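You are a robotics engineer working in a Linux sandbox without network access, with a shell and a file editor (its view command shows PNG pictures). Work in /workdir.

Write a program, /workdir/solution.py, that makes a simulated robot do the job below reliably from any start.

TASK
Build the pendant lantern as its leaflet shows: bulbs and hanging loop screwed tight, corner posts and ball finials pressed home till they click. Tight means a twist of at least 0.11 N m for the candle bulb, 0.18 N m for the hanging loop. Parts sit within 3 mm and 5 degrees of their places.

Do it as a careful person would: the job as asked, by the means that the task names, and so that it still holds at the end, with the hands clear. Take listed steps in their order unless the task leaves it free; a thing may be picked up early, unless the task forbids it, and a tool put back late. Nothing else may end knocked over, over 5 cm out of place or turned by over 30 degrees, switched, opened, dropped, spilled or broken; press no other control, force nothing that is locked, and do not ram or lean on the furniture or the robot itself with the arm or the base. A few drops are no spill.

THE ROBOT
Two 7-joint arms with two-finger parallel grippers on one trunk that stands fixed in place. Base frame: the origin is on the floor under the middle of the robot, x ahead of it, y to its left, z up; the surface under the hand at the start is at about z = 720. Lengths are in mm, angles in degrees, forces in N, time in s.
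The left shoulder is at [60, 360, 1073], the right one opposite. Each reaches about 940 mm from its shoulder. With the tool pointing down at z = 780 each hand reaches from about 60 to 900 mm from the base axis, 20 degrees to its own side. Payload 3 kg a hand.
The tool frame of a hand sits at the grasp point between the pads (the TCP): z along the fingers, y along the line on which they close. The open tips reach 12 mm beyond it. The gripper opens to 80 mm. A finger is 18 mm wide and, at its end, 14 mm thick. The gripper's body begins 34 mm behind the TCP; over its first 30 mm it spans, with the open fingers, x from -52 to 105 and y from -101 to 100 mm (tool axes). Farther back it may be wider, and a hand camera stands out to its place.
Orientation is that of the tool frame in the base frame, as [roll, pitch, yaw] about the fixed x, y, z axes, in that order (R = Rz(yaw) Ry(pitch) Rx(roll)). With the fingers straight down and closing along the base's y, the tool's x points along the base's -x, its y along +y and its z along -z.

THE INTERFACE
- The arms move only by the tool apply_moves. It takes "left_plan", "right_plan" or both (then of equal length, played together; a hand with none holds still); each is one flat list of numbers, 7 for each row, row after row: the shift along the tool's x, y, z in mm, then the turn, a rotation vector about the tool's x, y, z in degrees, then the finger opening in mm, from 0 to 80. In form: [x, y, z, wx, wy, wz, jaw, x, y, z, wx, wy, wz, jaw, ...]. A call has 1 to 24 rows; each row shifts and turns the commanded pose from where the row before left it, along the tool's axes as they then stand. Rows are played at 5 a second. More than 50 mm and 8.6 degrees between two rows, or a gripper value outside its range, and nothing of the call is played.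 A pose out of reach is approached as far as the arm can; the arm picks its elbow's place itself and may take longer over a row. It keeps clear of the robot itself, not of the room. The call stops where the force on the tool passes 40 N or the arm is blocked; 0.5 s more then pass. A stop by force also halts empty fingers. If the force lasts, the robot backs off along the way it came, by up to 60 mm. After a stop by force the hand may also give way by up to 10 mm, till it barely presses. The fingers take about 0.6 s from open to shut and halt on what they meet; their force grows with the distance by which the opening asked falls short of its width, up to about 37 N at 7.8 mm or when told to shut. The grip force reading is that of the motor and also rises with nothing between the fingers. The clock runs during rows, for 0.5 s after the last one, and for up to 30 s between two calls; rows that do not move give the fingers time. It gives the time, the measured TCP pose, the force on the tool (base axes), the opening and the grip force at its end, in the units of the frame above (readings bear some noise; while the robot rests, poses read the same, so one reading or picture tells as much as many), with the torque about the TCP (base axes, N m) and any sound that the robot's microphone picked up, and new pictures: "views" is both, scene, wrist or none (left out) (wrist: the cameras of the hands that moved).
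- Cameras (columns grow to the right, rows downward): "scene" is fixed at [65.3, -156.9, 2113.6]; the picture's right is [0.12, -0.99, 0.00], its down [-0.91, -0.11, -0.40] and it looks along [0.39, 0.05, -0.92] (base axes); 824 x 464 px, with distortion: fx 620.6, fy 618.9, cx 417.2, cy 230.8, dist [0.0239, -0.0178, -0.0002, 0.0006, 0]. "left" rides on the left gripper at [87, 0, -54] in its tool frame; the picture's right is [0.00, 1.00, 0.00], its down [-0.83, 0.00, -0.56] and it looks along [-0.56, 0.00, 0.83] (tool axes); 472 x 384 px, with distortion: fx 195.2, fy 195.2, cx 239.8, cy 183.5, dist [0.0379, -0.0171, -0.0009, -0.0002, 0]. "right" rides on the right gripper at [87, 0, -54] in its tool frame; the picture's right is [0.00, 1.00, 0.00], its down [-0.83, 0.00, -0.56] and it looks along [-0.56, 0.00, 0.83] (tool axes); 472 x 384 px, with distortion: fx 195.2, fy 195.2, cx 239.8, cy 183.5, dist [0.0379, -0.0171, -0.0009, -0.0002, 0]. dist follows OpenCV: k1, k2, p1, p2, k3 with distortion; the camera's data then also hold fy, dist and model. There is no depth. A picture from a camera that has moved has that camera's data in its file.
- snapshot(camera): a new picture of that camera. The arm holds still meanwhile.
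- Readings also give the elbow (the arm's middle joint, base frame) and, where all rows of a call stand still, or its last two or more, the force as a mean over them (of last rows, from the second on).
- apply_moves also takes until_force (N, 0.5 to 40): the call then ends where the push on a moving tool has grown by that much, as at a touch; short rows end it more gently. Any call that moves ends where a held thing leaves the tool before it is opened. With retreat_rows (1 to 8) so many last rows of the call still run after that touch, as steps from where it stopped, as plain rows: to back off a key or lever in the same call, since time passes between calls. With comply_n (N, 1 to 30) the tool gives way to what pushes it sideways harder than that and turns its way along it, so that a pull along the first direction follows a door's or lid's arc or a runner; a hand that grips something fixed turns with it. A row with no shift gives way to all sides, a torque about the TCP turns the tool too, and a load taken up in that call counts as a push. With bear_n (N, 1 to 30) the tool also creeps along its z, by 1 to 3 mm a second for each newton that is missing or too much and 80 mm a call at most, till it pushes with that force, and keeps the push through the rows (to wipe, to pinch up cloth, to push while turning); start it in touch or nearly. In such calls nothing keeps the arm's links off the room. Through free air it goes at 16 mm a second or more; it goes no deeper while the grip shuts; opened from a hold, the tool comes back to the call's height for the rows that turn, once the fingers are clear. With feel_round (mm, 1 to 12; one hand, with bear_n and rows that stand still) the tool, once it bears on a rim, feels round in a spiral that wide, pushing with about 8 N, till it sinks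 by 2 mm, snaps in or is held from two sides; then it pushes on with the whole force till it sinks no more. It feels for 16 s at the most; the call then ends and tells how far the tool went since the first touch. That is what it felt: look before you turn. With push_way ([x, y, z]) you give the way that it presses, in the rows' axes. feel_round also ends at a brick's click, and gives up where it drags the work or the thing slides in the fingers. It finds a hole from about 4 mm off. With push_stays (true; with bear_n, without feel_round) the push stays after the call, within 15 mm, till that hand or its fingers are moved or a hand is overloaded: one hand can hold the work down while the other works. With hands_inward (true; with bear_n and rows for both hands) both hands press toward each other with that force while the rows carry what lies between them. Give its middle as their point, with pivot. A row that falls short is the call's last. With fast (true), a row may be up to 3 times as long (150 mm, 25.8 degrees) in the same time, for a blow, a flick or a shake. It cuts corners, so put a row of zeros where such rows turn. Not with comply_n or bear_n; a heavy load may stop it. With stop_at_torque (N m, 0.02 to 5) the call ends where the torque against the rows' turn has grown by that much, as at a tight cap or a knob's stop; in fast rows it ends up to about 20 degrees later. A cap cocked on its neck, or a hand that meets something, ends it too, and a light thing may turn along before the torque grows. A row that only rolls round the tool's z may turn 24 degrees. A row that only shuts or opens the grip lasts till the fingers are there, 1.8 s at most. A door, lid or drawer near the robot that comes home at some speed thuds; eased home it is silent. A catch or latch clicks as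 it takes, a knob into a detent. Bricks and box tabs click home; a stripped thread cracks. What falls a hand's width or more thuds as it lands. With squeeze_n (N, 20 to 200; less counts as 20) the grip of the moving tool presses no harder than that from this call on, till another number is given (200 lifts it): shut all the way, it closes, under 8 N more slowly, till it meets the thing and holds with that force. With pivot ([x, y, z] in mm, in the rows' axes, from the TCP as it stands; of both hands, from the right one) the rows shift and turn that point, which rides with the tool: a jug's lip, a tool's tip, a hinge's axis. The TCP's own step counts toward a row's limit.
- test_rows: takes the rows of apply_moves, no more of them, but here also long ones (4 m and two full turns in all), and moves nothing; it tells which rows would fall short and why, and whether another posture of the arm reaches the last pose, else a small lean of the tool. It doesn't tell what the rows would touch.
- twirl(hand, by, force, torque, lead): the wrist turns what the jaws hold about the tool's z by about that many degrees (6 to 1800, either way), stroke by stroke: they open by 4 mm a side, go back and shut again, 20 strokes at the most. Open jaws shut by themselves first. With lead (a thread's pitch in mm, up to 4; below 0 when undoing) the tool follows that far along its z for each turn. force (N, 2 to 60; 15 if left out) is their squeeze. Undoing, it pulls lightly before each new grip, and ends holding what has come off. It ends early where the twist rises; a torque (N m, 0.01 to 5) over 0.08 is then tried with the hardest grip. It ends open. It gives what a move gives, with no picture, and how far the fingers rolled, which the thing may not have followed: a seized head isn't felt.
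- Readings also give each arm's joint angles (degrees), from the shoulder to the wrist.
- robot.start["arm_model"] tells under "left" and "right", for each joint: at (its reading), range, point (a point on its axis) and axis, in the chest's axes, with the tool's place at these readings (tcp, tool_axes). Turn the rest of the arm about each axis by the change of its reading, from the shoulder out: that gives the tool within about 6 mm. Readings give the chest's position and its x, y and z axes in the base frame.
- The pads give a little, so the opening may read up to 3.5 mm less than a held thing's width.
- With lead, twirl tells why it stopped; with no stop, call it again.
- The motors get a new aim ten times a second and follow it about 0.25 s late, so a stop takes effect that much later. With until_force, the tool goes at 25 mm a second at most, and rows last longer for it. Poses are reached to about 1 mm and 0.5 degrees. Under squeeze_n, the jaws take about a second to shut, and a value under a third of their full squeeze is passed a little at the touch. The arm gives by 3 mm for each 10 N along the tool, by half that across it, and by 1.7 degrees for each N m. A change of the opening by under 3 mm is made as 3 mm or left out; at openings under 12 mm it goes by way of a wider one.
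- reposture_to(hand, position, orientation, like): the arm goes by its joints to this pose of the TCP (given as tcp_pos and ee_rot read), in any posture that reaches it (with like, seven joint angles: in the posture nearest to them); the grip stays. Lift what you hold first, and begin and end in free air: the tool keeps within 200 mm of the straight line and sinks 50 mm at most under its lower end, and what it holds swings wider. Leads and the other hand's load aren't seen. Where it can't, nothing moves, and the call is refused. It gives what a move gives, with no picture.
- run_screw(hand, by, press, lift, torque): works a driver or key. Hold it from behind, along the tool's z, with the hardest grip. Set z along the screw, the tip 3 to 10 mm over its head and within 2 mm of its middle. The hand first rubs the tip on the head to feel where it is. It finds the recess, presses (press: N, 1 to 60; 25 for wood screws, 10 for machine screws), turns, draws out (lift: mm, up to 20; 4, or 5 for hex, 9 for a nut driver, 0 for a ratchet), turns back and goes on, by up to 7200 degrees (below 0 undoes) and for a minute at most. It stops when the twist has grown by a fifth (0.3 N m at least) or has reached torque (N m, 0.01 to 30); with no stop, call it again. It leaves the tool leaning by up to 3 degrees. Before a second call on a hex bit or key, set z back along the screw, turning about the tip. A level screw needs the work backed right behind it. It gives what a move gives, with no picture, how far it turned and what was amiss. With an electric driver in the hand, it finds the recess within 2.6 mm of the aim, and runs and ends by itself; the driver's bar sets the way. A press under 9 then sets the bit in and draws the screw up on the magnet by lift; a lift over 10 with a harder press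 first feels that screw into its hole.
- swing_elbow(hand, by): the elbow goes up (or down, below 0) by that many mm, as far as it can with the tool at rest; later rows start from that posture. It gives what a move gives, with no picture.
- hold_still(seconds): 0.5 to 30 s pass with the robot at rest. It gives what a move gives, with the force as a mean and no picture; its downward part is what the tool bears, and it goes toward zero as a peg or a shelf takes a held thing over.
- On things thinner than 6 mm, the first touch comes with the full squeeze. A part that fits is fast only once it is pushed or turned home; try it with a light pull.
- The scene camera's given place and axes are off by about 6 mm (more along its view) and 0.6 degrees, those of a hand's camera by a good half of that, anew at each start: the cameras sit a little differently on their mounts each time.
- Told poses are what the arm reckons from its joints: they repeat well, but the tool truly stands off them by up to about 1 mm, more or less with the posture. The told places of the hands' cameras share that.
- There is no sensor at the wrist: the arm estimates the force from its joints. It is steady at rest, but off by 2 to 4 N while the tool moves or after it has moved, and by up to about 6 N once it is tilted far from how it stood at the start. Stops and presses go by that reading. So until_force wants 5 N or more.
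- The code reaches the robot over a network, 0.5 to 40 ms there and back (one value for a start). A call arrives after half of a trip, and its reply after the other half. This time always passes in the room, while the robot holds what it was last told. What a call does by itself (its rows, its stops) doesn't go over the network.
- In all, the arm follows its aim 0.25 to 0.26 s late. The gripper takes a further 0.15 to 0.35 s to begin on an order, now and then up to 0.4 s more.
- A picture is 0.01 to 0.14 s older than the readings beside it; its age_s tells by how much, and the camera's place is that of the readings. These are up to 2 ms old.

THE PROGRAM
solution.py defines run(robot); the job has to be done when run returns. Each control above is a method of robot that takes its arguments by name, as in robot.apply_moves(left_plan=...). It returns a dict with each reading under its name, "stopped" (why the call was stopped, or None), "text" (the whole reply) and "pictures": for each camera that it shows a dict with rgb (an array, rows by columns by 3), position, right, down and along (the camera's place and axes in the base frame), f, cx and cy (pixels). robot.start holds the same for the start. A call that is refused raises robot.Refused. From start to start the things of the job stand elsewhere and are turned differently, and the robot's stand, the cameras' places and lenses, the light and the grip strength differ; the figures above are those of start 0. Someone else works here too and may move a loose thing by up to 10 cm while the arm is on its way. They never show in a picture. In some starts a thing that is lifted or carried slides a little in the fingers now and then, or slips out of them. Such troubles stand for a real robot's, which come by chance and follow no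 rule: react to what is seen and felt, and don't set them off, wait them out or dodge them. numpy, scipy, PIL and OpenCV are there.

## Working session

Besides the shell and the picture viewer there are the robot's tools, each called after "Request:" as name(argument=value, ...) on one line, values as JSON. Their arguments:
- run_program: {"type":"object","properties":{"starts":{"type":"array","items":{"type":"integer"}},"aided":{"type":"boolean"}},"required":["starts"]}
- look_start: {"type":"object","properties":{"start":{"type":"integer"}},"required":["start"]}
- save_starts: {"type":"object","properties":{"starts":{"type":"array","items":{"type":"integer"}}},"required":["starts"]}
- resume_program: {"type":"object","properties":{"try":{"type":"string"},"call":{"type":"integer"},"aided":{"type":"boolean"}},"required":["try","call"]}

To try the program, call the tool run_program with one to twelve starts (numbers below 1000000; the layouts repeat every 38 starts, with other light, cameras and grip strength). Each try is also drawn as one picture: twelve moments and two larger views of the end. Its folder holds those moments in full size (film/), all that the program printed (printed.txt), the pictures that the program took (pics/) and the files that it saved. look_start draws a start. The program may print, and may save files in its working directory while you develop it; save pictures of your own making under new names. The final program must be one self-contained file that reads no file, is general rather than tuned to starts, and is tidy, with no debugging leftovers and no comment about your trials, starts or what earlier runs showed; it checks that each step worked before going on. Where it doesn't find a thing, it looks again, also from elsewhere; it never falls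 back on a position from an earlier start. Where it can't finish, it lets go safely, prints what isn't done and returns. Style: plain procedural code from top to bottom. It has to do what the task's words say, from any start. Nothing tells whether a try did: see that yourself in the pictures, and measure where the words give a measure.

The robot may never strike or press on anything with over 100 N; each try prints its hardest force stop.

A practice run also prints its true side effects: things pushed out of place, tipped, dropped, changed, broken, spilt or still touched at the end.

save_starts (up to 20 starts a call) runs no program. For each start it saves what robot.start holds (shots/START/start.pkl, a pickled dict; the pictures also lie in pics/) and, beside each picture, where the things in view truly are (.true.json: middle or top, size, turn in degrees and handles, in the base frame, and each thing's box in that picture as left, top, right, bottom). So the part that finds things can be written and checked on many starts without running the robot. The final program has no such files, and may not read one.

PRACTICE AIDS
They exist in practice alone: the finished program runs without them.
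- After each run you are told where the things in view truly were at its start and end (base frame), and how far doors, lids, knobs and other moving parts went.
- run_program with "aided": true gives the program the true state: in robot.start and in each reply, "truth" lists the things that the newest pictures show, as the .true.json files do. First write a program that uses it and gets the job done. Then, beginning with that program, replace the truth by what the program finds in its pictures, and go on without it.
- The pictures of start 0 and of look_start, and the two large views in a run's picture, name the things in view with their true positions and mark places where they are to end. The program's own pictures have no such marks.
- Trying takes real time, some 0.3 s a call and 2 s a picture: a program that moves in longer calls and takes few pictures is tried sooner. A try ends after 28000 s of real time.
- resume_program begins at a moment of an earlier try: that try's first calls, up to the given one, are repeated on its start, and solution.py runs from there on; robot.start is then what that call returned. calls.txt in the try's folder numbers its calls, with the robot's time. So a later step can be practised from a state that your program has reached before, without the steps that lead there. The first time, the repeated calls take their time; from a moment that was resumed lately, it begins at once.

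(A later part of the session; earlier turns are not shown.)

```bash
cd /workdir && cat src/s6_room.py src/s7_find.py
```

```text
# ---------------------------------------------------------------- room to move

THINGS = []  # everything of the kit: kind, pose, and seat (its pose on the base) once it is built in
ROOM = {"clutter": np.zeros((0, 3))}  # points on whatever else stands on the table
PALM_BOXES = np.array([[(-24, -103, -62), (24, 103, -34)], [(-32, -103, -150), (32, 103, -55)],
                       [(25, -7, -112), (62, 7, -78)], [(55, -7, -94), (90, 7, -62)]], float)
CAMERA_BALL = (94.0, 0.0, -63.0), 23.0
SURVEY_Z = TABLE_Z + 320.0  # a hand at this height clears everything on the table


def skin(form, gap=5.0):
    """Points all over a shape's surface."""
    points = [form["corners"], form["creases"][:, :3]]
    for solid in form["solids"]:
        low, high, planes = solid["corners"].min(0), solid["corners"].max(0), solid["planes"]
        grid = np.array(list(itertools.product(*[np.linspace(a, b, int((b - a) / gap) + 2) for a, b in zip(low, high)])))
        heights = grid @ planes[:, :3].T + planes[:, 3]
        onto = grid - heights.max(1)[:, None] * planes[heights.argmax(1), :3]
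        points.append(onto[np.abs(heights.max(1)) < gap / 2])
    points = np.vstack(points)
    return points[np.unique(np.round(points / (0.7 * gap)), axis=0, return_index=True)[1]]


SKINS = {kind: skin(form) for kind, form in SHAPES.items()}


def every(kind):
    return [thing for thing in THINGS if thing["kind"] == kind]


def the(kind):
    if not every(kind):
        raise Setback(f"the {kind} is not to be seen")
    return every(kind)[0]


def besides(*left_out):
    """The things that rest somewhere, but for these."""
    left_out += tuple(ARMS[hand]["load"] for hand in HANDS)
    return [thing for thing in THINGS if not any(thing is other for other in left_out)]


def posed(things):
    return [(SHAPES[thing["kind"]], thing["pose"]) for thing in things]


def obstacles(things):
    return np.vstack([ROOM["clutter"]] + [carry(thing["pose"], SKINS[thing["kind"]]) for thing in things])


def box_distance(points, boxes):
    if len(points) == 0:
        return 99.0
    outside = np.maximum(np.maximum(boxes[:, 0] - points[:, None], points[:, None] - boxes[:, 1]), 0)
    return float(np.sqrt((outside * outside).sum(2).min()))


def hand_room(pose, jaw, points):
    """The room that the fingers, palm and camera have among these points, up to 40 mm."""
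    local = carry(inverse(pose), points)
    local = local[(np.abs(local - (43, 0, -70)) < (115, 145, 122)).all(1)]
    local[:, 1] = np.abs(local[:, 1])
    fingers = np.array([[(-9, 0, -7), (9, 15, 12)], [(-10, 9, -14), (10, 22, -7)],
                        [(-10, 13, -36), (10, 27, -14)]]) + (0, jaw / 2, 0)
    middle, radius = CAMERA_BALL
    palm_corners = [corner for low_high in PALM_BOXES[:2] for corner in itertools.product(*low_high.T)]
    body = min(box_distance(local, PALM_BOXES), np.linalg.norm(local - middle, axis=1).min(initial=99) - radius,
               carry(pose, palm_corners)[:, 2].min() - TABLE_Z, carry(pose, middle)[2] - radius - TABLE_Z)
    return min(box_distance(local, fingers), body - 1, 40.0)


def arm_balls(hand, joints):
    """Balls that cover the forearm and wrist, for rows of joint angles: centres and radii."""
    tools, points, axes = arm_frames(hand, joints)
    elbow, wrist, cross = points[:, 3], points[:, 4], axes[:, 5]
    balls = [(tools[:, :3, 3] - back * tools[:, :3, 2], radius) for back, radius in ((135, 47), (190, 52), (250, 55))]
    balls += [(wrist + side * cross, 58) for side in (-65, 0, 65)]
    balls += [(wrist + share * (elbow - wrist) + side * cross, 55) for share in (0.2, 0.4) for side in (-60, 60)]
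    balls += [(wrist + share * (elbow - wrist), 85) for share in (0.6, 0.8, 1.0)]
    return np.stack([centre for centre, _ in balls], 1), np.array([radius for _, radius in balls])


def arm_room(hand, joints, tree):
    """The room that the arm has from the table and a tree of points, for rows of joint angles."""
    centres, radii = arm_balls(hand, joints)
    nearest = tree.query(centres, distance_upper_bound=140)[0]
    return (np.minimum(nearest, centres[..., 2] - TABLE_Z) - radii).min(1)


def load_room(load, pose, points):
    """The room that a held thing has among these points, up to 40 mm."""
    if load is None:
        return 40.0
    form, at = SHAPES[load["kind"]], pose @ load["grip"]
    near = points[(np.abs(points - carry(at, form["middle"])) < form["radius"] + 40).all(1)]
    return min(distance_to(form, at, near).min(initial=40.0), carry(at, form["corners"])[:, 2].min() - TABLE_Z)


def sweep(hand, a, b, speed):
    """The poses of the rows from a to b, turning the way round that the wrist can."""
    start, end = hand_angles(hand, a), hand_angles(hand, b)
    count = int(np.ceil(max(apart(a, b) / speed, np.linalg.norm(end - start) / min(7.5, 0.35 * speed), 1)))
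    return [hand_pose(a[:3, 3] + share * (b[:3, 3] - a[:3, 3]), *(start + share * (end - start)))
            for share in np.linspace(0, 1, count + 1)[1:]]


def ways_up(hand, pose, level, clear):
    """Up to two poses at this level to which the hand can rise, straight up if it can."""
    rise = max(level - pose[2, 3], 0)
    inward = -carry(turn(z=bearing(hand, pose[:3, 3])), compass(8)[[0, 1, 7, 2, 6, 3, 5, 4]])
    sides = [np.zeros(3)] + [out * way for out in (45, 110) for way in inward]
    tops = [shift(*(side + rise * UP)) @ pose for side in sides]
    reached = spare_turn(hand, postures(hand, tops), np.array(tops)) > 2
    return list(itertools.islice((top for top, good in zip(tops, reached) if good and clear(pose, top)), 2))


def routes(hand, start, goal, clear):
    """Ways from start to goal as lists of corners, the low and short ones first."""
    low, high = sorted((start[2, 3], goal[2, 3]))
    yield [goal]
    for level in [*np.arange(low, high - 20, 50), *(high + np.array([0, 25, 55, 90, 130, 180, 240, 310]))]:
        for up, over in itertools.product(*[ways_up(hand, pose, level, clear) for pose in (start, goal)]):
            middle = (up[:3, 3] + over[:3, 3]) / 2
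            first, last = hand_angles(hand, up), hand_angles(hand, over)
            yield [up, over, goal]
            yield [up, hand_pose(over[:3, 3], *first), over, goal]
            yield [up, hand_pose(up[:3, 3], *last), over, goal]
            for out in (stretch(hand, middle), 560.0, 420.0):
                place = middle + (out - stretch(hand, middle)) * turn(z=bearing(hand, middle))[:3, 0]
                yield [up, hand_pose(place, (first[0] + last[0]) / 2), over, goal]
                yield [up, hand_pose(place, first[0]), hand_pose(place, last[0]), over, goal]


def find_way(hand, joints, start, goal, onward, jaw, load):
    """The corners of a way that keeps hand, load and arm clear and lets the arm go on to a pose, or None."""
    points = obstacles(besides())
    tree, known = cKDTree(points), {}

    def room(pose):
        key = pose.round(2).tobytes()
        if key not in known:
            known[key] = min(hand_room(pose, jaw, points), load_room(load, pose, points))
        return known[key]

    def clear(a, b):
        return all(room(pose) >= min(margin, *[room(end) - 1 + 0.01 * margin * apart(pose, end) for end in (start, goal)])
                   for pose in sweep(hand, a, b, 15.0))

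    present = arm_room(hand, joints[None], tree)[0]
    for margin in (18.0, 7.0):
        for corners in routes(hand, start, goal, clear):
            if all(clear(a, b) for a, b in zip([start] + corners, corners)):
                rows = [pose for a, b in zip([start] + corners, corners + [onward]) for pose in sweep(hand, a, b, 30.0)]
                angles = follow(hand, joints, rows)
                rooms = arm_room(hand, angles, tree)
                if (spare_turn(hand, angles, np.array(rows))[1:].min() > 0
                        and rooms.min() > min(margin, present - 2, max(rooms[-1] - 2, 0))):
                    return corners
    return None


def lift_elbow(hand):
    command("swing_elbow", hand=hand, by=300)
    ARMS[hand].update(aim=tool_pose(hand), rests=0)


def park(hand):
    """Put a hand well out of the other's way, and bring its arm back into its easy posture."""
    side = np.sign(ARMS[hand]["points"][0, 1])
    pose = hand_pose((380, side * 560, SURVEY_Z + 40), side * 30)
    if apart(ARMS[hand]["aim"], pose) > 30:
        travel(hand, pose, parking=True)
        easy = postures(hand, [pose])[0]
        if np.abs(easy - reading(hand, "joint angles")).max() > 30:
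            command("reposture_to", hand=hand, position=pose[:3, 3].tolist(), like=easy.tolist(),
                    orientation=Rotation.from_matrix(pose[:3, :3]).as_euler("xyz", degrees=True).tolist())
            ARMS[hand].update(aim=tool_pose(hand), rests=0)


def travel(hand, goal, onward=None, parking=False):
    """Go to a pose in free air, in a posture from which the hand can go straight on to onward."""
    arm = ARMS[hand]
    if not parking:
        park(HANDS[hand == HANDS[0]])
    jaw = max(arm["jaw"], float(reading(hand, "grip_width")))
    for _ in range(2):
        corners = find_way(hand, reading(hand, "joint angles"), arm["aim"], goal,
                           goal if onward is None else onward, jaw, arm["load"])
        if corners:
            break
        lift_elbow(hand)
    else:
        raise Setback(f"there is no clear way for the {hand} hand")
    legs = [(a, b) for a, b in zip([arm["aim"]] + corners, corners) if b is goal or not np.allclose(a, b)]
    stopped = play(hand, [pose for a, b in legs for pose in sweep(hand, a, b, 25.0 if arm["load"] else 35.0) + [b]])
    if stopped or apart(arm["aim"], goal) > 3 or np.linalg.norm(turn_between(arm["aim"], goal)) > 2:
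        raise Setback(stopped or f"the {hand} hand fell short")


# ---------------------------------------------------------------- finding things

KIT = {"base": 1, "roof": 1, "block": 1, "rack": 1, "post": 4, "bulb": 3, "sleeve": 3, "cup": 3, "loop": 1,
       "collar": 1, "finial": 4}
LYING = {"bulb": (20.6, 97), "finial": (8, 88), "loop": (14.8, 103.6), "sleeve": (12, 90), "post": (6, 90)}  # foot height, tilt
CELL = 2.0
EYE_LEEWAY = [4, 4, 4, 0.5, 0.5, 0.5]


def lies(pose):
    return abs(pose[2, 2]) < 0.7


def ways_to_rest(kind):
    """The poses in which a thing can rest on the table, its middle over the origin."""
    poses = [shift(z=LYING[kind][0]) @ turn(y=LYING[kind][1]) @ turn(z=90)] if kind in LYING else []
    poses += [np.eye(4)] if kind not in ("bulb", "post") else []
    return [shift(*-carry(pose, SHAPES[kind]["middle"])[:2], TABLE_Z) @ pose for pose in poses]


def body(kind):
    """A thing's largest solid."""
    return max(SHAPES[kind]["solids"], key=lambda solid: np.ptp(solid["corners"], axis=0).prod())


def core(kind):
    """Points well inside a thing."""
    middles = [(solid["corners"], solid["corners"].mean(0)) for solid in SHAPES[kind]["solids"]
               if solid["colour"] == body(kind)["colour"]]
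    points = np.vstack([middle + share * (corners - middle) for corners, middle in middles for share in (0.4, 0.7)])
    return points[::len(points) // 150 + 1]


CORES = {kind: core(kind) for kind in KIT}


def table_grid(cell, z):
    x, y = np.meshgrid(np.arange(160, 1150, cell), np.arange(-850, 700, cell), indexing="ij")
    return np.dstack([x, y, np.full_like(x, z)])


def covered(view, shapes, grow):
    return cv2.dilate(paint(view, shapes), cv2.getStructuringElement(cv2.MORPH_ELLIPSE, (2 * grow + 1,) * 2))


def ballots(view, things):
    """For each pixel beside the hand: its colour shares, or a sixth share where a known thing shows."""
    known = covered(view, posed(things), 2)[..., None]
    hand = covered(view, gripper_at(view["tool"], view["jaw"]), 8)[..., None]
    shares = np.dstack([view["colours"] * (1 - known), known]) * (1 - hand)
    return np.pad(shares[2:-2, 2:-2], ((2, 2), (2, 2), (0, 0)))


def likely_poses(kind, views, things):
    """Where the pictures show an unclaimed patch like this thing: groups of poses, the best place first."""
    if kind == "post":
        yield from ((1, [rack["pose"] @ shift(x, 0, RACK_FLOOR)]) for rack in every("rack") for x in RACK_SLOTS)
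    form, papers, found = SHAPES[kind], [ballots(view, things) for view in views], []
    half = int(form["radius"] / CELL) + 8
    for rest in ways_to_rest(kind):
        grid = table_grid(CELL, carry(rest, body(kind)["corners"])[:, 2].mean())
        coarse = [project(view, cv2.resize(grid, None, fx=0.2, fy=0.2)).astype(np.float32) for view in views]
        votes = sum(sample(np.dstack([paper[..., body(kind)["colour"]], paper[..., GREEN], paper[..., :5].sum(2)]),
                           cv2.resize(pixels, grid.shape[1::-1])) for paper, pixels in zip(papers, coarse))
        own, green, count = cv2.split(votes)
        alike = np.clip((0.7 * own + 0.3 * count - 1.3 * green) / (count + 0.1), 0, 1)
        taken = np.clip((count - 2 * green) / (count + 0.1), 0, 1)
        turns = range(0, 360, 10) if lies(rest) or len(form["solids"]) > 2 or form["radius"] > 60 else [0]
        scores = []
        for degrees in turns:
            inside = np.zeros((2 * half + 1,) * 2, np.uint8)
            for solid in form["solids"]:
                flat = carry(turn(z=degrees) @ rest, solid["corners"])[:, 1::-1] / CELL + half
                cv2.fillConvexPoly(inside, cv2.convexHull(np.round(16 * flat).astype(np.int32)), 1, shift=4)
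            around = cv2.dilate(inside, cv2.getStructuringElement(cv2.MORPH_ELLIPSE, (9, 9))) - inside
            scores.append(cv2.filter2D(alike, -1, inside / inside.sum()) - cv2.filter2D(taken, -1, around / around.sum()))
        scores = np.array(scores)
        best = scores.max(0)
        for _ in range(8):
            row, column = np.unravel_index(best.argmax(), best.shape)
            here = scores[:, row, column]
            peaks = (here >= np.roll(here, 1)) & (here >= np.roll(here, -1)) & (here > 0.9 * here.max())
            ways = {(degrees + flip) % 360 for degrees in np.array(turns)[peaks] for flip in (0, 180 * lies(rest))}
            found.append((here.max(), [shift(*grid[row, column, :2]) @ turn(z=degrees) @ rest for degrees in ways]))
            cv2.circle(best, (int(column), int(row)), half // 2, -1.0, -1)
    yield from sorted((pair for pair in found if pair[0] > 0.15), key=lambda pair: -pair[0])


def best_views(kind, pose, views, others, count):
    """The views that show a thing largest and most of it."""
    points = carry(pose, CORES[kind])
    shares = [in_sight(view, points, others).mean() for view in views]
    worth = [share ** 2 / np.linalg.norm(camera(view)[:3, 3] - points.mean(0)) for view, share in zip(views, shares)]
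    return [views[i] for i in np.argsort(worth)[::-1][:count] if shares[i] > 0.3]


def fit_resting(kind, pose, views, others, off=5.0, count=3):
    """Fit a thing that rests somewhere, from a pose that may be so many mm off."""
    views = best_views(kind, pose, views, others, count)
    if not views:
        return pose, 0.0
    form = SHAPES[kind]
    spin = min(np.degrees(off / form["radius"]), 20)
    if lies(pose):
        leeway, axes = [off, off, 0.2, 0, 5 if kind == "bulb" else 0.5, spin], turn(z=heading(pose[:3, 2]))[:3, :3]
    else:
        tip = 1.0 if kind == "post" else 0
        leeway, axes = [off, off, 0, tip, tip, 3 if kind == "post" else spin], np.eye(3)
    nearest = min(np.linalg.norm(camera(view)[:3, 3] - carry(pose, form["middle"])) for view in views)
    return fit(form, pose, views, leeway, others, np.clip(1.5 * off * views[0]["focal"][0] / nearest, 3, 12), axes)


def middle_of(kind, pose):
    return carry(pose, SHAPES[kind]["middle"])


def either_way(kind, pose):
    """A resting pose and, for a thing that lies, the one with its ends swapped."""
    return [nudged(pose, np.array([0, 0, 0, 0, 0, degrees]), middle_of(kind, pose)) for degrees in {0, 180 * lies(pose)}]


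def locate(kind, views, guesses=(), count=3):
    """Add the missing things of this kind to the known ones, as far as the views show them."""
    missing, others, found = KIT[kind] - len(every(kind)), posed(besides()), []
    tries = itertools.chain([(0.6, [pose]) for pose in guesses], likely_poses(kind, views, besides()))
    for score, poses in tries if missing else []:
        pose, agree = max((fit_resting(kind, pose, views, others, count=count) for pose in poses), key=lambda pair: pair[1])
        taken = [thing["pose"] for thing in besides() if thing["kind"] == kind] + [pose for pose, _, _ in found]
        if agree > 0.5 and all(np.linalg.norm(middle_of(kind, pose) - middle_of(kind, other)) > 14 for other in taken):
            found.append((pose, agree, score))
        if sum(agree > 0.65 for _, agree, _ in found) == missing:
            break
    found.sort(key=lambda one: -one[1] - one[2])
    THINGS.extend({"kind": kind, "pose": pose, "seat": None} for pose, _, _ in found[:missing])


def map_clutter(views):
    """Find the table's top, and what stands on it besides the kit."""
    cell, papers = 10.0, [ballots(view, besides()) for view in views]

    def votes(z):
        return sum(sample(paper, project(view, table_grid(cell, z))) for paper, view in zip(papers, views))

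    def filled(shares):
        return (shares[..., GREEN] < 0.5) & (shares[..., :4].sum(2) >= shares[..., 5])

    def opened(mask, size):
        return cv2.morphologyEx(mask.astype(np.uint8), cv2.MORPH_OPEN, np.ones((size, size))) > 0

    grid, shares = table_grid(cell, TABLE_Z), votes(TABLE_Z + 4)
    ROOM["table"] = cv2.boxPoints(cv2.minAreaRect(grid[opened(shares[..., GREEN] > 0.9, 5)][:, :2].astype(np.float32)))
    wall = grid[..., 0] > np.sort(ROOM["table"][:, 0])[2] - 20
    taken = opened(filled(shares) & (within_table(grid) > 15), 3)
    wooden = opened(taken & (shares[..., WOOD] > 0.4 * shares.sum(2)), 2)
    leaflets = taken & ~wall & (cv2.dilate(wooden.astype(np.uint8), np.ones((25, 25))) == 0)
    count = np.cumsum(taken, axis=0)
    depth = cell * (count - np.maximum.accumulate(np.where(taken, 0, count), axis=0))
    taken, points = taken | wall, []
    for height in np.arange(4, 290, cell):  # a leaflet leans back; the rest is as high as the views allow
        above = taken & np.where(leaflets, 1.65 * depth > height, filled(votes(TABLE_Z + height + cell)) | wall)
        points.append(grid[taken & (cv2.erode(above.astype(np.uint8), np.ones((3, 3))) == 0)] + height * UP)
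        taken = above
    ROOM["clutter"] = np.vstack(points)


def within_table(points):
    """How far points lie inside the table's edge."""
    edges = ConvexHull(ROOM["table"]).equations
    return -(np.asarray(points)[..., :2] @ edges[:, :2].T + edges[:, 2]).max(-1)


def scan():
    """Pictures of the whole table from above."""
    views = []
    for hand, lanes in zip(HANDS, ((-480, -300, -120), (380, 210, 40))):
        for number, y in enumerate(lanes):
            for x, lean in ((480, 25), (680, 15))[::(-1) ** number]:
                travel(hand, hand_pose((x, y, SURVEY_Z), 0, lean))
                if ARMS[hand]["jaw"] < 80:
                    set_jaws(hand, 80)
                views.append(look(hand))
    return views


def view_from_above(hand, thing, yaw):
    """A close picture of a thing with the camera looking toward yaw, or None where the arm has no room."""
    for distance, lean in itertools.product((190, 250, 310), (10, 0, 25)):
        tool = hand_pose((0, 0, 0), yaw, lean)
        tool[:3, 3] = middle_of(thing["kind"], thing["pose"]) - carry(tool @ EYES[hand], distance * UP)
        if strain(hand, [tool], [80], 0, obstacles(besides()))[0] < 6:
            travel(hand, tool)
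            return look(hand)
    return None


def calibrate(hand, views):
    """Find how a camera truly sits on its hand, by looking at one large part from all round."""
    thing = min((the("base"), the("roof")), key=lambda one: stretch(hand, one["pose"][:3, 3]))
    close = [view_from_above(hand, thing, easy_yaw(hand, thing["pose"][:3, 3]) + yaw) for yaw in (-120, -40, 40, 120)]
    own = [view for view in close + views if view and view["hand"] == hand]
    thing["pose"], agree = fit(SHAPES[thing["kind"]], thing["pose"], own, [6, 6, 0, 0, 0, 2], posed(besides(thing)), 12,
                               eye_leeway=EYE_LEEWAY)
    if agree < 0.5:
        raise Setback(f"the {hand} camera could not be calibrated")


def first_survey():
    """Find everything on the table, and calibrate both cameras."""
    THINGS.clear()
    views = scan()
    locate("base", views, count=1)
    base = the("base")
    for hand, off in zip(HANDS, (5, 0)):
        base["pose"], _ = fit(SHAPES["base"], base["pose"], [view for view in views if view["hand"] == hand],
                              [off, off, 0, 0, 0, off], reach=8, eye_leeway=EYE_LEEWAY)
    for kind in KIT:
        locate(kind, views)
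    map_clutter(views)
    for hand in reversed(HANDS):
        calibrate(hand, views)
    take_stock(views)


def move_base(pose):
    """Note where the base stands, and with it all that is built on it."""
    the("base")["pose"] = shift(*pose[:2, 3], TABLE_Z) @ turn(z=heading(pose[:3, 0]))
    for thing in THINGS:
        if thing["seat"] is not None:
            thing["pose"] = the("base")["pose"] @ thing["seat"]


def take_stock(views):
    """Find anew where the base and all loose things are."""
    base = the("base")
    loose = [thing for thing in besides(base) if thing["seat"] is None]
    THINGS[:] = besides(*loose)
    built = besides(base)
    places = ([shift(*(poses[0][:2, 3] - base["pose"][:2, 3])) @ base["pose"] @ turn(z=degrees) for degrees in range(-40, 41, 10)]
              for _, poses in likely_poses("base", views, []))
    for poses in itertools.chain([[base["pose"]]], places):
        pose, agree = max((fit_resting("base", pose, views, [(SHAPES[one["kind"]], pose @ one["seat"]) for one in built], 7)
                           for pose in poses), key=lambda pair: pair[1])
        if agree > 0.55:
            move_base(pose)
            break
    else:
        raise Setback("the base is not to be seen")
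    for kind in KIT:
        locate(kind, views, [thing["pose"] for thing in loose if thing["kind"] == kind])
    map_clutter(views)
```

```bash
cd /workdir && cat src/s8_plan.py
```

```text
# ---------------------------------------------------------------- planning

MIDDLE = np.zeros((1, 2))
# The leaflet's steps. Heights are those of a part's foot over the table: where it meets what takes it,
# how low the hand brings it, and where it ends. It is gripped so far up its axis.
STEPS = {
    "cup": dict(places=STEMS, mouth=90, low=50, seat=22, grip=[12]),
    "sleeve": dict(places=STEMS, mouth=90, low=34.5, seat=34.2, grip=[45]),
    "bulb": dict(places=STEMS, mouth=90, low=82.5, seat=75.3, grip=[42, 50, 34]),
    "post": dict(places=CORNERS, mouth=30.3, low=10, seat=8.5, grip=[166]),
    "roof": dict(places=MIDDLE, mouth=203.5, low=183.5, seat=183.5, grip=[52]),
    "finial": dict(places=CORNERS, mouth=203.5, low=196, seat=194, grip=[14]),
    "collar": dict(places=MIDDLE, mouth=254.5, low=235.5, seat=235.5, grip=[12]),
    "loop": dict(places=MIDDLE, mouth=254.5, low=253.5, seat=247.5, grip=[8]),
}
LEANS = {0: 0, 15: 1.5, 25: 3, 35: 4, 45: 5, -15: 2.5, -25: 4}  # how the tool may lean, and what that costs
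LIFT = 45.0


def over_table(tool):
    """The tool pose raised as far as the finger tips need."""
    lowest = carry(tool, [(x, 0, z) for x in (-9, 9) for z in (-7, 12)])[:, 2].min()
    return shift(z=max(TABLE_Z + 1.6 - lowest, 0)) @ tool


def grips(kind, pose):
    """The ways to grip a resting thing across its axis: (cost, its pose in the tool frame)."""
    if lies(pose):
        level = heading(pose[2, :3])
        leans = {-45: 0, -35: 1, -55: 1, -70: 2, -90: 1, -110: 2, -130: 3, 90: 1, 75: 1, 105: 2, 120: 2, 135: 3}
        ways = itertools.product((level, level + 180), leans.items())
    else:
        ways = itertools.product(range(0, 360, 90 if kind in ("post", "loop") else 15), LEANS.items())
    found = []
    for (spin, (lean, cost)), (rank, height) in itertools.product(ways, enumerate(STEPS[kind]["grip"])):
        tool = over_table(pose @ hand_pose((0, 0, height), spin, lean))
        if tool[2, 2] < -0.4:
            found.append((cost + 2 * rank, inverse(tool) @ pose))
    return found


def rough_grips(kind, pose):
    """These and further grips, good enough for moving a thing aside."""
    found = grips(kind, pose)
    if lies(pose) and kind in ("finial", "loop", "bulb"):
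        middle = [*middle_of(kind, pose)[:2], TABLE_Z]
        for yaw, lean in itertools.product(range(0, 360, 10), (-30, -25, -15, 0, 15, 25, 30, 35, 45)):
            tool = over_table(hand_pose(middle, heading(pose[:3, 2]) + yaw, lean))
            found.append((4 + abs(lean) / 10 + 6 * abs(np.sin(np.radians(2 * yaw))), inverse(tool) @ pose))
    return [(cost, grip) for cost, grip in found if span(kind, grip) < 55]


def span(kind, grip):
    """How far the fingers must open to pass a thing in this grip."""
    points = carry(grip, SKINS[kind])
    return 2 * np.abs(points[(np.linalg.norm(points[:, ::2], axis=1) < 25) & (points[:, 2] < 13), 1]).max(initial=5)


def strain(hand, tools, jaws, rise, points):
    """For each tool pose, how tight it is to stand there and to rise from there; infinite where the arm can't."""
    keys = np.column_stack([np.round(tools, 2).reshape(-1, 16), np.round(np.divide(jaws, 4))]) + 0.0
    _, first, again = np.unique(keys, axis=0, return_index=True, return_inverse=True)
    tools, jaws, costs = np.array(tools)[first], np.array(jaws)[first], np.full(len(first), np.inf)
    near = points[np.linalg.norm(points[:, :2] - tools[0, :2, 3], axis=1) < 210]
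    rooms = np.array([40.0 * (stretch(hand, tool[:3, 3]) < 910) for tool in tools])
    for up in np.linspace(0, rise, 4):
        for i in np.flatnonzero(rooms > 1):
            rooms[i] = min(rooms[i], hand_room(shift(z=up) @ tools[i], jaws[i], near))
    free = rooms > 1
    if free.any():
        both = np.concatenate([tools[free], shift(z=rise) @ tools[free]])
        joints = postures(hand, both)
        spare = spare_turn(hand, joints, both).reshape(2, -1).min(0)
        arm = arm_room(hand, joints, cKDTree(points)).reshape(2, -1).min(0)
        tight = 15 / rooms[free] + 40 / np.maximum(spare, 1) + 40 / np.maximum(arm, 1)
        costs[free] = np.where((spare > 2) & (arm > 3), tight, np.inf)
    return costs[again.ravel()]


def takes(kind, pose, ways, points):
    """Those of these ways to grip a thing in which a hand can take it up: (cost, hand, grip, opening)."""
    tools, jaws = [pose @ inverse(grip) for _, grip in ways], [span(kind, grip) + 6 for _, grip in ways]
    return [(cost + more, hand, grip, jaw) for hand in HANDS
            for (cost, grip), jaw, more in zip(ways, jaws, strain(hand, tools, jaws, LIFT, points)) if more < np.inf]


def carries(pose, taken, ends, rise, points):
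    """The ways to bring a thing, so taken, to one of these poses, the easiest first: (cost, hand, grip, end)."""
    found = []
    for hand in HANDS:
        pairs = [(cost, grip, jaw, end) for cost, which, grip, jaw in taken if which == hand for end in ends]
        if pairs:
            costs = strain(hand, [end @ inverse(grip) for _, grip, _, end in pairs], [pair[2] for pair in pairs], rise, points)
            found += [(cost + more + angle(pose[:3, :3] @ grip[1, :3], end[:3, :3] @ grip[1, :3]) / 200, hand, grip, end)
                      for (cost, grip, _, end), more in zip(pairs, costs) if more < np.inf]
    return sorted(found, key=lambda way: way[0])


def carries_to_seat(kind, pose, place, points):
    step = STEPS[kind]
    low = the("base")["pose"] @ shift(*place, step["low"])
    ends = [low @ turn(z=degrees) for degrees in range(0, 360, 90 if kind in ("post", "roof") else 15)]
    return carries(pose, takes(kind, pose, grips(kind, pose), points), ends, step["mouth"] - step["low"] + 15, points)


def outlook(thing):
    """The obstacles that there will be when it is this thing's turn."""
    kinds = list(STEPS)[:list(STEPS).index(thing["kind"]) + 1]
    built = [{"kind": kind, "pose": the("base")["pose"] @ shift(*place, STEPS[kind]["seat"])}
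             for kind in kinds for place in seat_order(kind)]
    return obstacles(built[:-1] + [other for other in besides(thing) if other["kind"] not in kinds])


def seat_order(kind):
    """A step's places, the one farthest from the shoulder nearest to the rack first."""
    return sorted(STEPS[kind]["places"], key=lambda place: -stretch("left", carry(the("base")["pose"], (*place, 0))))


def free_spots(thing):
    """Places on the table with room to set a thing down, the roomy and near ones first."""
    grid = table_grid(20.0, TABLE_Z).reshape(-1, 3)
    grid = grid[within_table(grid) > SHAPES[thing["kind"]]["radius"] + 15]
    room = cKDTree(obstacles(besides(thing))[:, :2]).query(grid[:, :2])[0] - SHAPES[thing["kind"]]["radius"]
    far = np.array([min(stretch(hand, place) for hand in HANDS) for place in grid])
    worth = np.minimum(room, 50) - 0.05 * np.linalg.norm(grid - thing["pose"][:3, 3], axis=1) - 0.2 * np.maximum(far - 620, 0)
    spots = []
    for i in np.argsort(-worth):
        if room[i] > 8 and len(spots) < 12 and all(np.linalg.norm(grid[i] - spot) > 70 for spot in spots):
            spots.append(grid[i])
    return spots


def carries_aside(thing, place):
    """Ways to set a thing down where it can be taken to its place from."""
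    kind, now, later = thing["kind"], obstacles(besides(thing)), outlook(thing)
    if kind == "post":
        vacant = [corner for corner in CORNERS if not np.array_equal(corner, place)]
        stops = [the("base")["pose"] @ shift(*corner, STEPS[kind]["low"]) for corner in vacant]
        stops += [rack["pose"] @ shift(x, 0, RACK_FLOOR) for rack in every("rack") for x in RACK_SLOTS]
        groups = [[stop @ turn(z=degrees) for degrees in range(0, 360, 90)] for stop in stops
                  if all(apart(stop, post["pose"]) > 20 for post in every(kind))]
        later = now
    else:
        centred = shift(*-middle_of(kind, thing["pose"])[:2]) @ thing["pose"]
        groups = [[shift(*spot[:2]) @ turn(z=degrees) @ centred for degrees in range(0, 360, 45)] for spot in free_spots(thing)]
    taken, found = takes(kind, thing["pose"], rough_grips(kind, thing["pose"]), now), []
    for ends in groups:
        ways = carries(thing["pose"], sorted(taken, key=lambda way: way[0])[:12], ends, LIFT, now)
        for end in ends:
            way = next((way for way in ways if way[3] is end), None)
            onward = way and carries_to_seat(kind, end, place, later)
            if onward:
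                found.append((way[0] + onward[0][0], *way[1:]))
        if len(found) > 5:
            break
    return sorted(found, key=lambda way: way[0])
```

```bash
cd /workdir && cat src/s9_job.py; cat mk.sh ev.sh tr.sh exp.py
```

```text
# ---------------------------------------------------------------- handling

THREADS = {"bulb": dict(lead=2.5, twist=0.22, grip=54), "loop": dict(lead=1.4, twist=0.32, grip=43)}
TOUCH, PRESS = 7.0, 28.0
PECKS = np.vstack([np.zeros((1, 3)), 1.4 * compass(6)[[0, 3, 1, 4, 2, 5]], 2.8 * compass(12)[[0, 6, 1, 7, 11, 5, 2, 8, 10, 4, 3, 9]]])


def lower(hand, tool, speed, force=TOUCH):
    """Go to a pose or till the hand meets something. Gives how far above the pose it ends."""
    play(hand, line(ARMS[hand]["aim"], tool, speed), until_force=force)
    return tool_pose(hand)[2, 3] - tool[2, 3]


def rise(hand, by):
    move(hand, shift(z=by) @ ARMS[hand]["aim"], 8.0)


def opening(thing, tool):
    """An opening that passes the thing easily and still leaves room round the fingers."""
    least, points = span(thing["kind"], inverse(tool) @ thing["pose"]), obstacles(besides(thing))
    return least + next((more for more in (16, 11, 8) if hand_room(tool, least + more, points) > 3), 6)


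def look_again(thing, view):
    """Bring a thing and its neighbours up to date from a close picture."""
    for other in [thing] + [one for one in besides(thing, the("base")) if one["seat"] is None]:
        kind, others, points = other["kind"], posed(besides(other)), carry(other["pose"], CORES[other["kind"]])
        seen = in_sight(view, points, others)
        if seen.mean() > 0.6 and sample(view["colours"], project(view, points[seen]))[:, GREEN].mean() > 0.6:
            raise Setback(f"a {kind} is no longer where it was")
        if other is thing:
            pose, agree = max((fit_resting(kind, pose, [view], others, 4) for pose in either_way(kind, other["pose"])),
                              key=lambda pair: pair[1])
            if agree < 0.45:
                raise Setback(f"the {kind} does not look as it did")
            other["pose"] = pose


def close_on(hand, thing, tool):
    """Come down over a thing and grip it."""
    if lower(hand, tool, 5.0, 10.0) > 4:
        raise Setback(f"the hand met something on its way to the {thing['kind']}")
    wide = span(thing["kind"], inverse(tool) @ thing["pose"])
    if not 0.45 * wide < set_jaws(hand, 0) < wide + 4:
        raise Setback(f"the fingers did not close on the {thing['kind']}")


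def check_load(hand, view, off):
    """See how the held thing sits in the fingers: within so many mm of where it should, or slid farther."""
    thing, tool = ARMS[hand]["load"], view["tool"]
    if view["jaw"] < 4:
        raise Setback(f"the {thing['kind']} slipped out of the fingers")
    fits = [fit(SHAPES[thing["kind"]], tool @ thing["grip"], [view], [far, 0.2, far, 0.3, 1.5 * far, 0.3], posed(besides()),
                2 + 2.5 * far, tool[:3, :3]) for far in (off, 4)]
    pose, agree = fits[fits[1][1] > fits[0][1] + 0.12]
    if agree > 0.5:
        thing["grip"] = inverse(tool) @ pose


def take(thing, hand, grip):
    """Pick a thing up. Gives False where a close look shows that it wants another plan."""
    planned = over_table(thing["pose"] @ inverse(grip))
    ARMS[hand]["jaw"] = opening(thing, planned)
    travel(hand, shift(z=LIFT) @ planned, planned)
    look_again(thing, look(hand))
    tool = over_table(thing["pose"] @ inverse(grip))
    if apart(tool, planned) > 8 or np.linalg.norm(turn_between(tool, planned)) > 12 or \
            hand_room(tool, opening(thing, tool), obstacles(besides(thing))) <= 0:
        return False
    set_jaws(hand, opening(thing, tool))
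    move(hand, shift(z=LIFT - 8) @ tool)
    close_on(hand, thing, tool)
    thing["grip"] = shift(*carry(inverse(tool_pose(hand)), tool[:3, 3]) * (1, 0, 1)) @ inverse(tool) @ thing["pose"]
    ARMS[hand]["load"] = thing
    return True


def let_go(hand, pose):
    """Open the fingers round the held thing, which stands at this pose, and rise clear of it."""
    thing, arm = ARMS[hand]["load"], ARMS[hand]
    thing["pose"] = pose
    set_jaws(hand, opening(thing, arm["aim"]))
    arm["load"] = None
    rise(hand, LIFT)


def set_down(hand, end):
    """Put the held thing down at a resting pose."""
    tool = end @ inverse(ARMS[hand]["load"]["grip"])
    travel(hand, shift(z=LIFT) @ tool, tool)
    if lower(hand, over_table(tool), 4.0) > 8:
        raise Setback("something is in the way of setting a part down")
    let_go(hand, end)


def sight_mouth(view, end, depth):
    """Where a part must be at the mouth of its place, as this picture shows it."""
    host = next((roof for roof in every("roof") if roof["seat"] is not None), the("base"))
    load = ARMS[view["hand"]]["load"]
    others = posed(besides(host)) + [(SHAPES[load["kind"]], view["tool"] @ load["grip"])]
    pose, agree = fit(SHAPES[host["kind"]], host["pose"], [view], [2, 2, 0.7, 0.2, 0.2, 1], others)
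    if agree < 0.4:
        raise Setback("the lantern is no longer where it was")
    mouth = pose @ inverse(host["pose"]) @ shift(z=depth) @ end
    return shift(*mouth[:3, 3]) @ turn(z=heading(mouth[:3, 0]))


def insert(hand, end):
    """Bring the held part over its place and lower it there. Gives its pose."""
    thing = ARMS[hand]["load"]
    depth = STEPS[thing["kind"]]["mouth"] - STEPS[thing["kind"]]["low"]
    tool = end @ inverse(thing["grip"])
    travel(hand, shift(z=depth + 15) @ tool, tool)
    for gap in (7, 3):
        view = look(hand)
        check_load(hand, view, 0.15)
        mouth = sight_mouth(view, end, depth)
        tool = mouth @ inverse(thing["grip"])
        lower(hand, shift(z=gap) @ tool, 3.0)
    for peck in PECKS @ turn(z=heading(tool[:3, 1]) + 90)[:3, :3].T:
        if peck.any():
            move(hand, shift(*peck + 3 * UP) @ tool, 3.0)
        if lower(hand, shift(*peck - min(depth, 7) * UP) @ tool, 1.5) < 3.5:
            if depth < 8 or lower(hand, shift(*peck - depth * UP) @ tool, 4.0) < max(depth - 25, 4):
                return shift(z=-depth) @ mouth
        rise(hand, tool[2, 3] + 5 - tool_pose(hand)[2, 3])
    raise Setback(f"the {thing['kind']} does not go onto its place")


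def press_home(hand):
    """Push the held part straight down till it clicks."""
    start = ARMS[hand]["aim"]
    for force in (PRESS, PRESS + 8):
        lower(hand, shift(z=-34) @ ARMS[hand]["aim"], 1.5, force)
        if LINK["readings"].get("heard"):
            return True
    return False


def twist_felt(hand):
    """The torque about the vertical that the held part puts up against being tightened."""
    return float(np.mean([command("hold_still", seconds=0.5)[f"{hand}_wrist_torque"][2] for _ in range(6)]))


def widest_sweep(thing, spot, jaw):
    """The hand, lean and range of yaws that give the longest free turn about an upright part."""
    points, found = obstacles(besides(thing)), []
    for hand, lean in itertools.product(HANDS, (0, 15, 25)):
        yaws = easy_yaw(hand, spot) + np.arange(-150, 151, 10)
        costs = strain(hand, [hand_pose(spot - 8 * UP, yaw, lean) for yaw in yaws], [jaw] * len(yaws), LIFT, points)
        found += [(min(yaws[j] - yaws[i], 270) - 6 * lean - 4 * costs[i:j + 1].max(), hand, lean, yaws[i], yaws[j])
                  for i, j in itertools.combinations(range(len(yaws)), 2)]
    if max(found)[0] == -np.inf:
        raise Setback(f"no hand has room to turn the {thing['kind']}")
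    return max(found)[1:]


def stroke(hand, spot, lean, first, last, thread, idle):
    """Turn the gripped part clockwise from one yaw to another. Gives the yaw reached and the torque reading there."""
    yaw = first
    while yaw > last + 3:
        yaws = np.arange(yaw, last - 1, -3.0)[1:9]
        rows = [hand_pose(spot + (one - first) * thread["lead"] / 360 * UP, one, lean) for one in yaws]
        stopped = play(hand, rows, stop_at_torque=thread["twist"] + 0.1)
        yaw = hand_angles(hand, ARMS[hand]["aim"])[0]
        note('   stroke', round(yaw), reading(hand, "wrist_torque") * 100, reading(hand, "force"), stopped or '')
        if stopped and "torque" not in stopped and "twist" not in stopped:
            raise Setback(stopped)
        if stopped or reading(hand, "wrist_torque")[2] > idle + 0.7 * thread["twist"]:
            felt = twist_felt(hand)
            note('   felt %.2f' % felt)
            if felt > idle + thread["twist"]:
                return yaw, felt
    return yaw, twist_felt(hand)


def screw_tight(thing):
    """Turn a part that stands on its thread, stroke by stroke, till it is tight."""
    kind, thread = thing["kind"], THREADS[thing["kind"]]
    spot, jaw = carry(thing["pose"], thread["grip"] * UP), 39 if kind == "bulb" else 46
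    hand, lean, least, most = widest_sweep(thing, spot, jaw)
    ARMS[hand]["jaw"] = jaw
    travel(hand, hand_pose(spot + LIFT * UP, most, lean), hand_pose(spot, most, lean))
    look_again(thing, look(hand))
    spot = carry(thing["pose"], thread["grip"] * UP)
    if lower(hand, hand_pose(spot, most, lean), 5.0, 10.0) > 4:
        raise Setback(f"the hand met something on its way to the {kind}")
    turned, idle = 0.0, 0.2
    while turned * thread["lead"] / 360 < 14:
        first = most if kind == "bulb" else most - (most + 5 - heading(thing["pose"][:3, 0])) % 180 + 5
        play(hand, sweep(hand, ARMS[hand]["aim"], hand_pose(spot, first, lean), 25.0))
        if set_jaws(hand, 0) < 3:
            raise Setback(f"the fingers did not close on the {kind}")
        yaw, felt = stroke(hand, spot, lean, first, least if kind == "bulb" else max(least, most - 180), thread, idle)
        turned += first - yaw
        sunk = (first - yaw) * thread["lead"] / 360
        spot, thing["pose"] = spot - sunk * UP, thing["pose"] @ shift(z=-sunk) @ turn(z=yaw - first)
        set_jaws(hand, jaw)
        idle = twist_felt(hand)
        note('   turned', round(turned), 'felt %.2f zero %.2f' % (felt, idle))
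        if felt - idle > 0.8 * thread["twist"]:
            rise(hand, LIFT)
            return hand
    raise Setback(f"the {kind} does not come tight")


def check_seat(hand, thing, place):
    """See that a part sits where it belongs, and count it as built in."""
    kind, base = thing["kind"], the("base")["pose"]
    seat = shift(*place, STEPS[kind]["seat"]) @ turn(z=heading((inverse(base) @ thing["pose"])[:3, 0]))
    thing["pose"] = base @ seat
    pose, agree = fit(SHAPES[kind], base @ seat, [look(hand)], [1, 1, 3, 0.3, 0.3, 2], posed(besides(thing)))
    note('   SEAT', kind, pose[:3, 3] - thing["pose"][:3, 3], '%.2f' % agree)
    thing["seat"] = seat


def workable(thing, ways):
    """The easiest of these ways for which the arm can get to the thing and on with it."""
    tried = []
    for _, hand, grip, end in ways:
        pick, put = thing["pose"] @ inverse(grip), end @ inverse(grip)
        if any(hand == was and np.linalg.norm([turn_between(pick, a), turn_between(put, b)]) < 25 for was, a, b in tried):
            continue
        tried.append((hand, pick, put))
        lifted, jaw, step = shift(z=LIFT) @ pick, span(thing["kind"], grip), STEPS[thing["kind"]]
        hover = shift(z=step["mouth"] - step["low"] + 15 if on_base(end) else LIFT) @ put
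        ARMS[hand]["load"], thing["grip"] = thing, grip
        corners = find_way(hand, postures(hand, [lifted])[0], lifted, hover, put, jaw, thing)
        ARMS[hand]["load"] = None
        if corners:
            return thing, hand, grip, end
        if len(tried) == 8:
            break
    return None


def on_base(pose):
    return not lies(pose) and np.abs(carry(inverse(the("base")["pose"]), pose[:3, 3])[:2]).max() < 85


def transfer(thing, hand, grip, end):
    """Carry out a plan. Gives False where a close look shows that it wants another."""
    note('PLAN', thing["kind"], hand, desc(thing["pose"]), 'pick', hand_angles(hand, thing["pose"] @ inverse(grip)), 'to', end[:3, 3], hand_angles(hand, end @ inverse(grip)))
    if not take(thing, hand, grip):
        return False
    rise(hand, LIFT)
    if on_base(end):
        check_load(hand, look(hand), 0.7)
        thing["pose"] = insert(hand, end)
    else:
        set_down(hand, end)
    return True


def loose(kind):
    return [thing for thing in every(kind) if thing["seat"] is None]


def bring(kind, place):
    """Get a part of this kind onto its place. Gives it and the hand that still holds it."""
    for _ in range(8):
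        choices = [(ways, thing) for thing in loose(kind)
                   if (ways := carries_to_seat(kind, thing["pose"], place, obstacles(besides(thing))))]
        choices.sort(key=lambda choice: choice[0][0][0])
        direct = next(filter(None, (workable(thing, ways) for ways, thing in choices)), None)
        plan = direct or next(filter(None, (workable(thing, carries_aside(thing, place)) for thing in loose(kind))), None)
        if plan is None:
            raise Setback(f"no {kind} is within reach" if loose(kind) else f"no {kind} is to be seen")
        thing, hand = plan[:2]
        if transfer(*plan):
            if direct:
                return thing, hand
            if ARMS[hand]["load"]:
                let_go(hand, thing["pose"])
    raise Setback(f"no {kind} could be brought to its place")


def build_in(kind, place):
    thing, hand = bring(kind, place)
    if kind in ("post", "finial") and not press_home(hand):
        raise Setback(f"the {kind} did not click")
    let_go(hand, thing["pose"])
    if kind in THREADS:
        checkpoint('screw')
        hand = screw_tight(thing)
    check_seat(hand, thing, place)


def clear_ahead():
    """Move parts aside that no hand could get at once the lantern has grown."""
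    for thing in [thing for kind in STEPS for thing in loose(kind)]:
        kind = thing["kind"]
        for _ in range(3):
            if any(takes(kind, thing["pose"], ways(kind, thing["pose"]), outlook(thing)) for ways in (grips, rough_grips)):
                break
            plan = workable(thing, carries_aside(thing, seat_order(kind)[-1]))
            if plan is None or transfer(*plan):
                break


def to_do():
    """The kinds and places that are still empty, in the leaflet's order."""
    return [(kind, place) for kind in STEPS for place in seat_order(kind)
            if not any(thing["seat"] is not None and np.allclose(thing["seat"][:2, 3], place, atol=5) for thing in every(kind))]


def free_hand(hand):
    """After a setback, put back what the hand still holds and lift it clear."""
    arm, width = ARMS[hand], float(reading(hand, "grip_width"))
    thing = arm["load"]
    if thing is None or width < 4:
        arm["load"] = None
        set_jaws(hand, max(arm["jaw"], width + 10 * (arm["jaw"] == 0)))
        if arm["aim"][2, 3] < SURVEY_Z:
            rise(hand, 20)
    elif apart(tool_pose(hand) @ thing["grip"], thing["pose"]) < 8:
        let_go(hand, thing["pose"])
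    else:
        rise(hand, 20)
        set_down(hand, thing["pose"])


def build(surveyed=False):
    """Work through the leaflet. After a setback, look the table over and try again."""
    setbacks, unsure = 0, not surveyed
    while setbacks < 4 and (unsure or to_do()):
        try:
            if unsure:
                for hand in HANDS:
                    free_hand(hand)
                if surveyed:
                    take_stock(scan())
                else:
                    first_survey()
                surveyed = True
                checkpoint('surveyed')
                clear_ahead()
                unsure = False
            checkpoint(to_do()[0][0])
            build_in(*to_do()[0])
            setbacks = 0
        except Setback as setback:
            print(f"Setback: {setback}.")
            note('SETBACK', setback, [f.name for f in traceback.extract_tb(setback.__traceback__)])
            setbacks, unsure = setbacks + 1, True


def run(robot):
    if "STATE" in globals():
        restore(robot)
        build(True)
    else:
        connect(robot)
        for hand in HANDS:
            move(hand, shift(z=max(SURVEY_Z - ARMS[hand]["aim"][2, 3], 0) + 2) @ ARMS[hand]["aim"], 30.0)
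        build()
    for hand in HANDS:
        park(hand)
#!/bin/bash
# usage: mk.sh [state.pkl|-] extra files...
cd /workdir
st=$1; shift
cat src/s*.py > solution.py
if [ "$st" != "-" ]; then python3 -c "
import base64,zlib,sys
print('STATE=%r'%base64.b64encode(zlib.compress(open('$st','rb').read())))" >> solution.py; fi
cat devhook.py "$@" >> solution.py
python3 -m py_compile solution.py
#!/bin/bash
# events only
d=${1:-$(ls -d /workdir/runs/* | tail -1)}
grep -v '^#\|stroke\|CHECKPOINT' $d/trace.txt | sed 's/  */ /g; s/\[ /[/g; s/ \]/]/g' | cut -c1-${2:-170}
#!/bin/bash
d=${1:-$(ls -d /workdir/runs/* | tail -1)}
cat $d/trace.txt | grep -v ' [rl] 1  \| look \|TEXT $' | sed 's/ q \[[^]]*\]//; s/stopped in row//; s/the force on the tool changed by as much as was asked.*/FORCE/; s/  */ /g' | cut -c1-${2:-260}; cat $d/printed.txt | tail -20
def run(robot):
    restore(robot)
    kind,place=to_do()[0]
    t=next(t for t in loose(kind) if on_base(t['pose']))
    check_seat(screw_tight(t),t,place)
```

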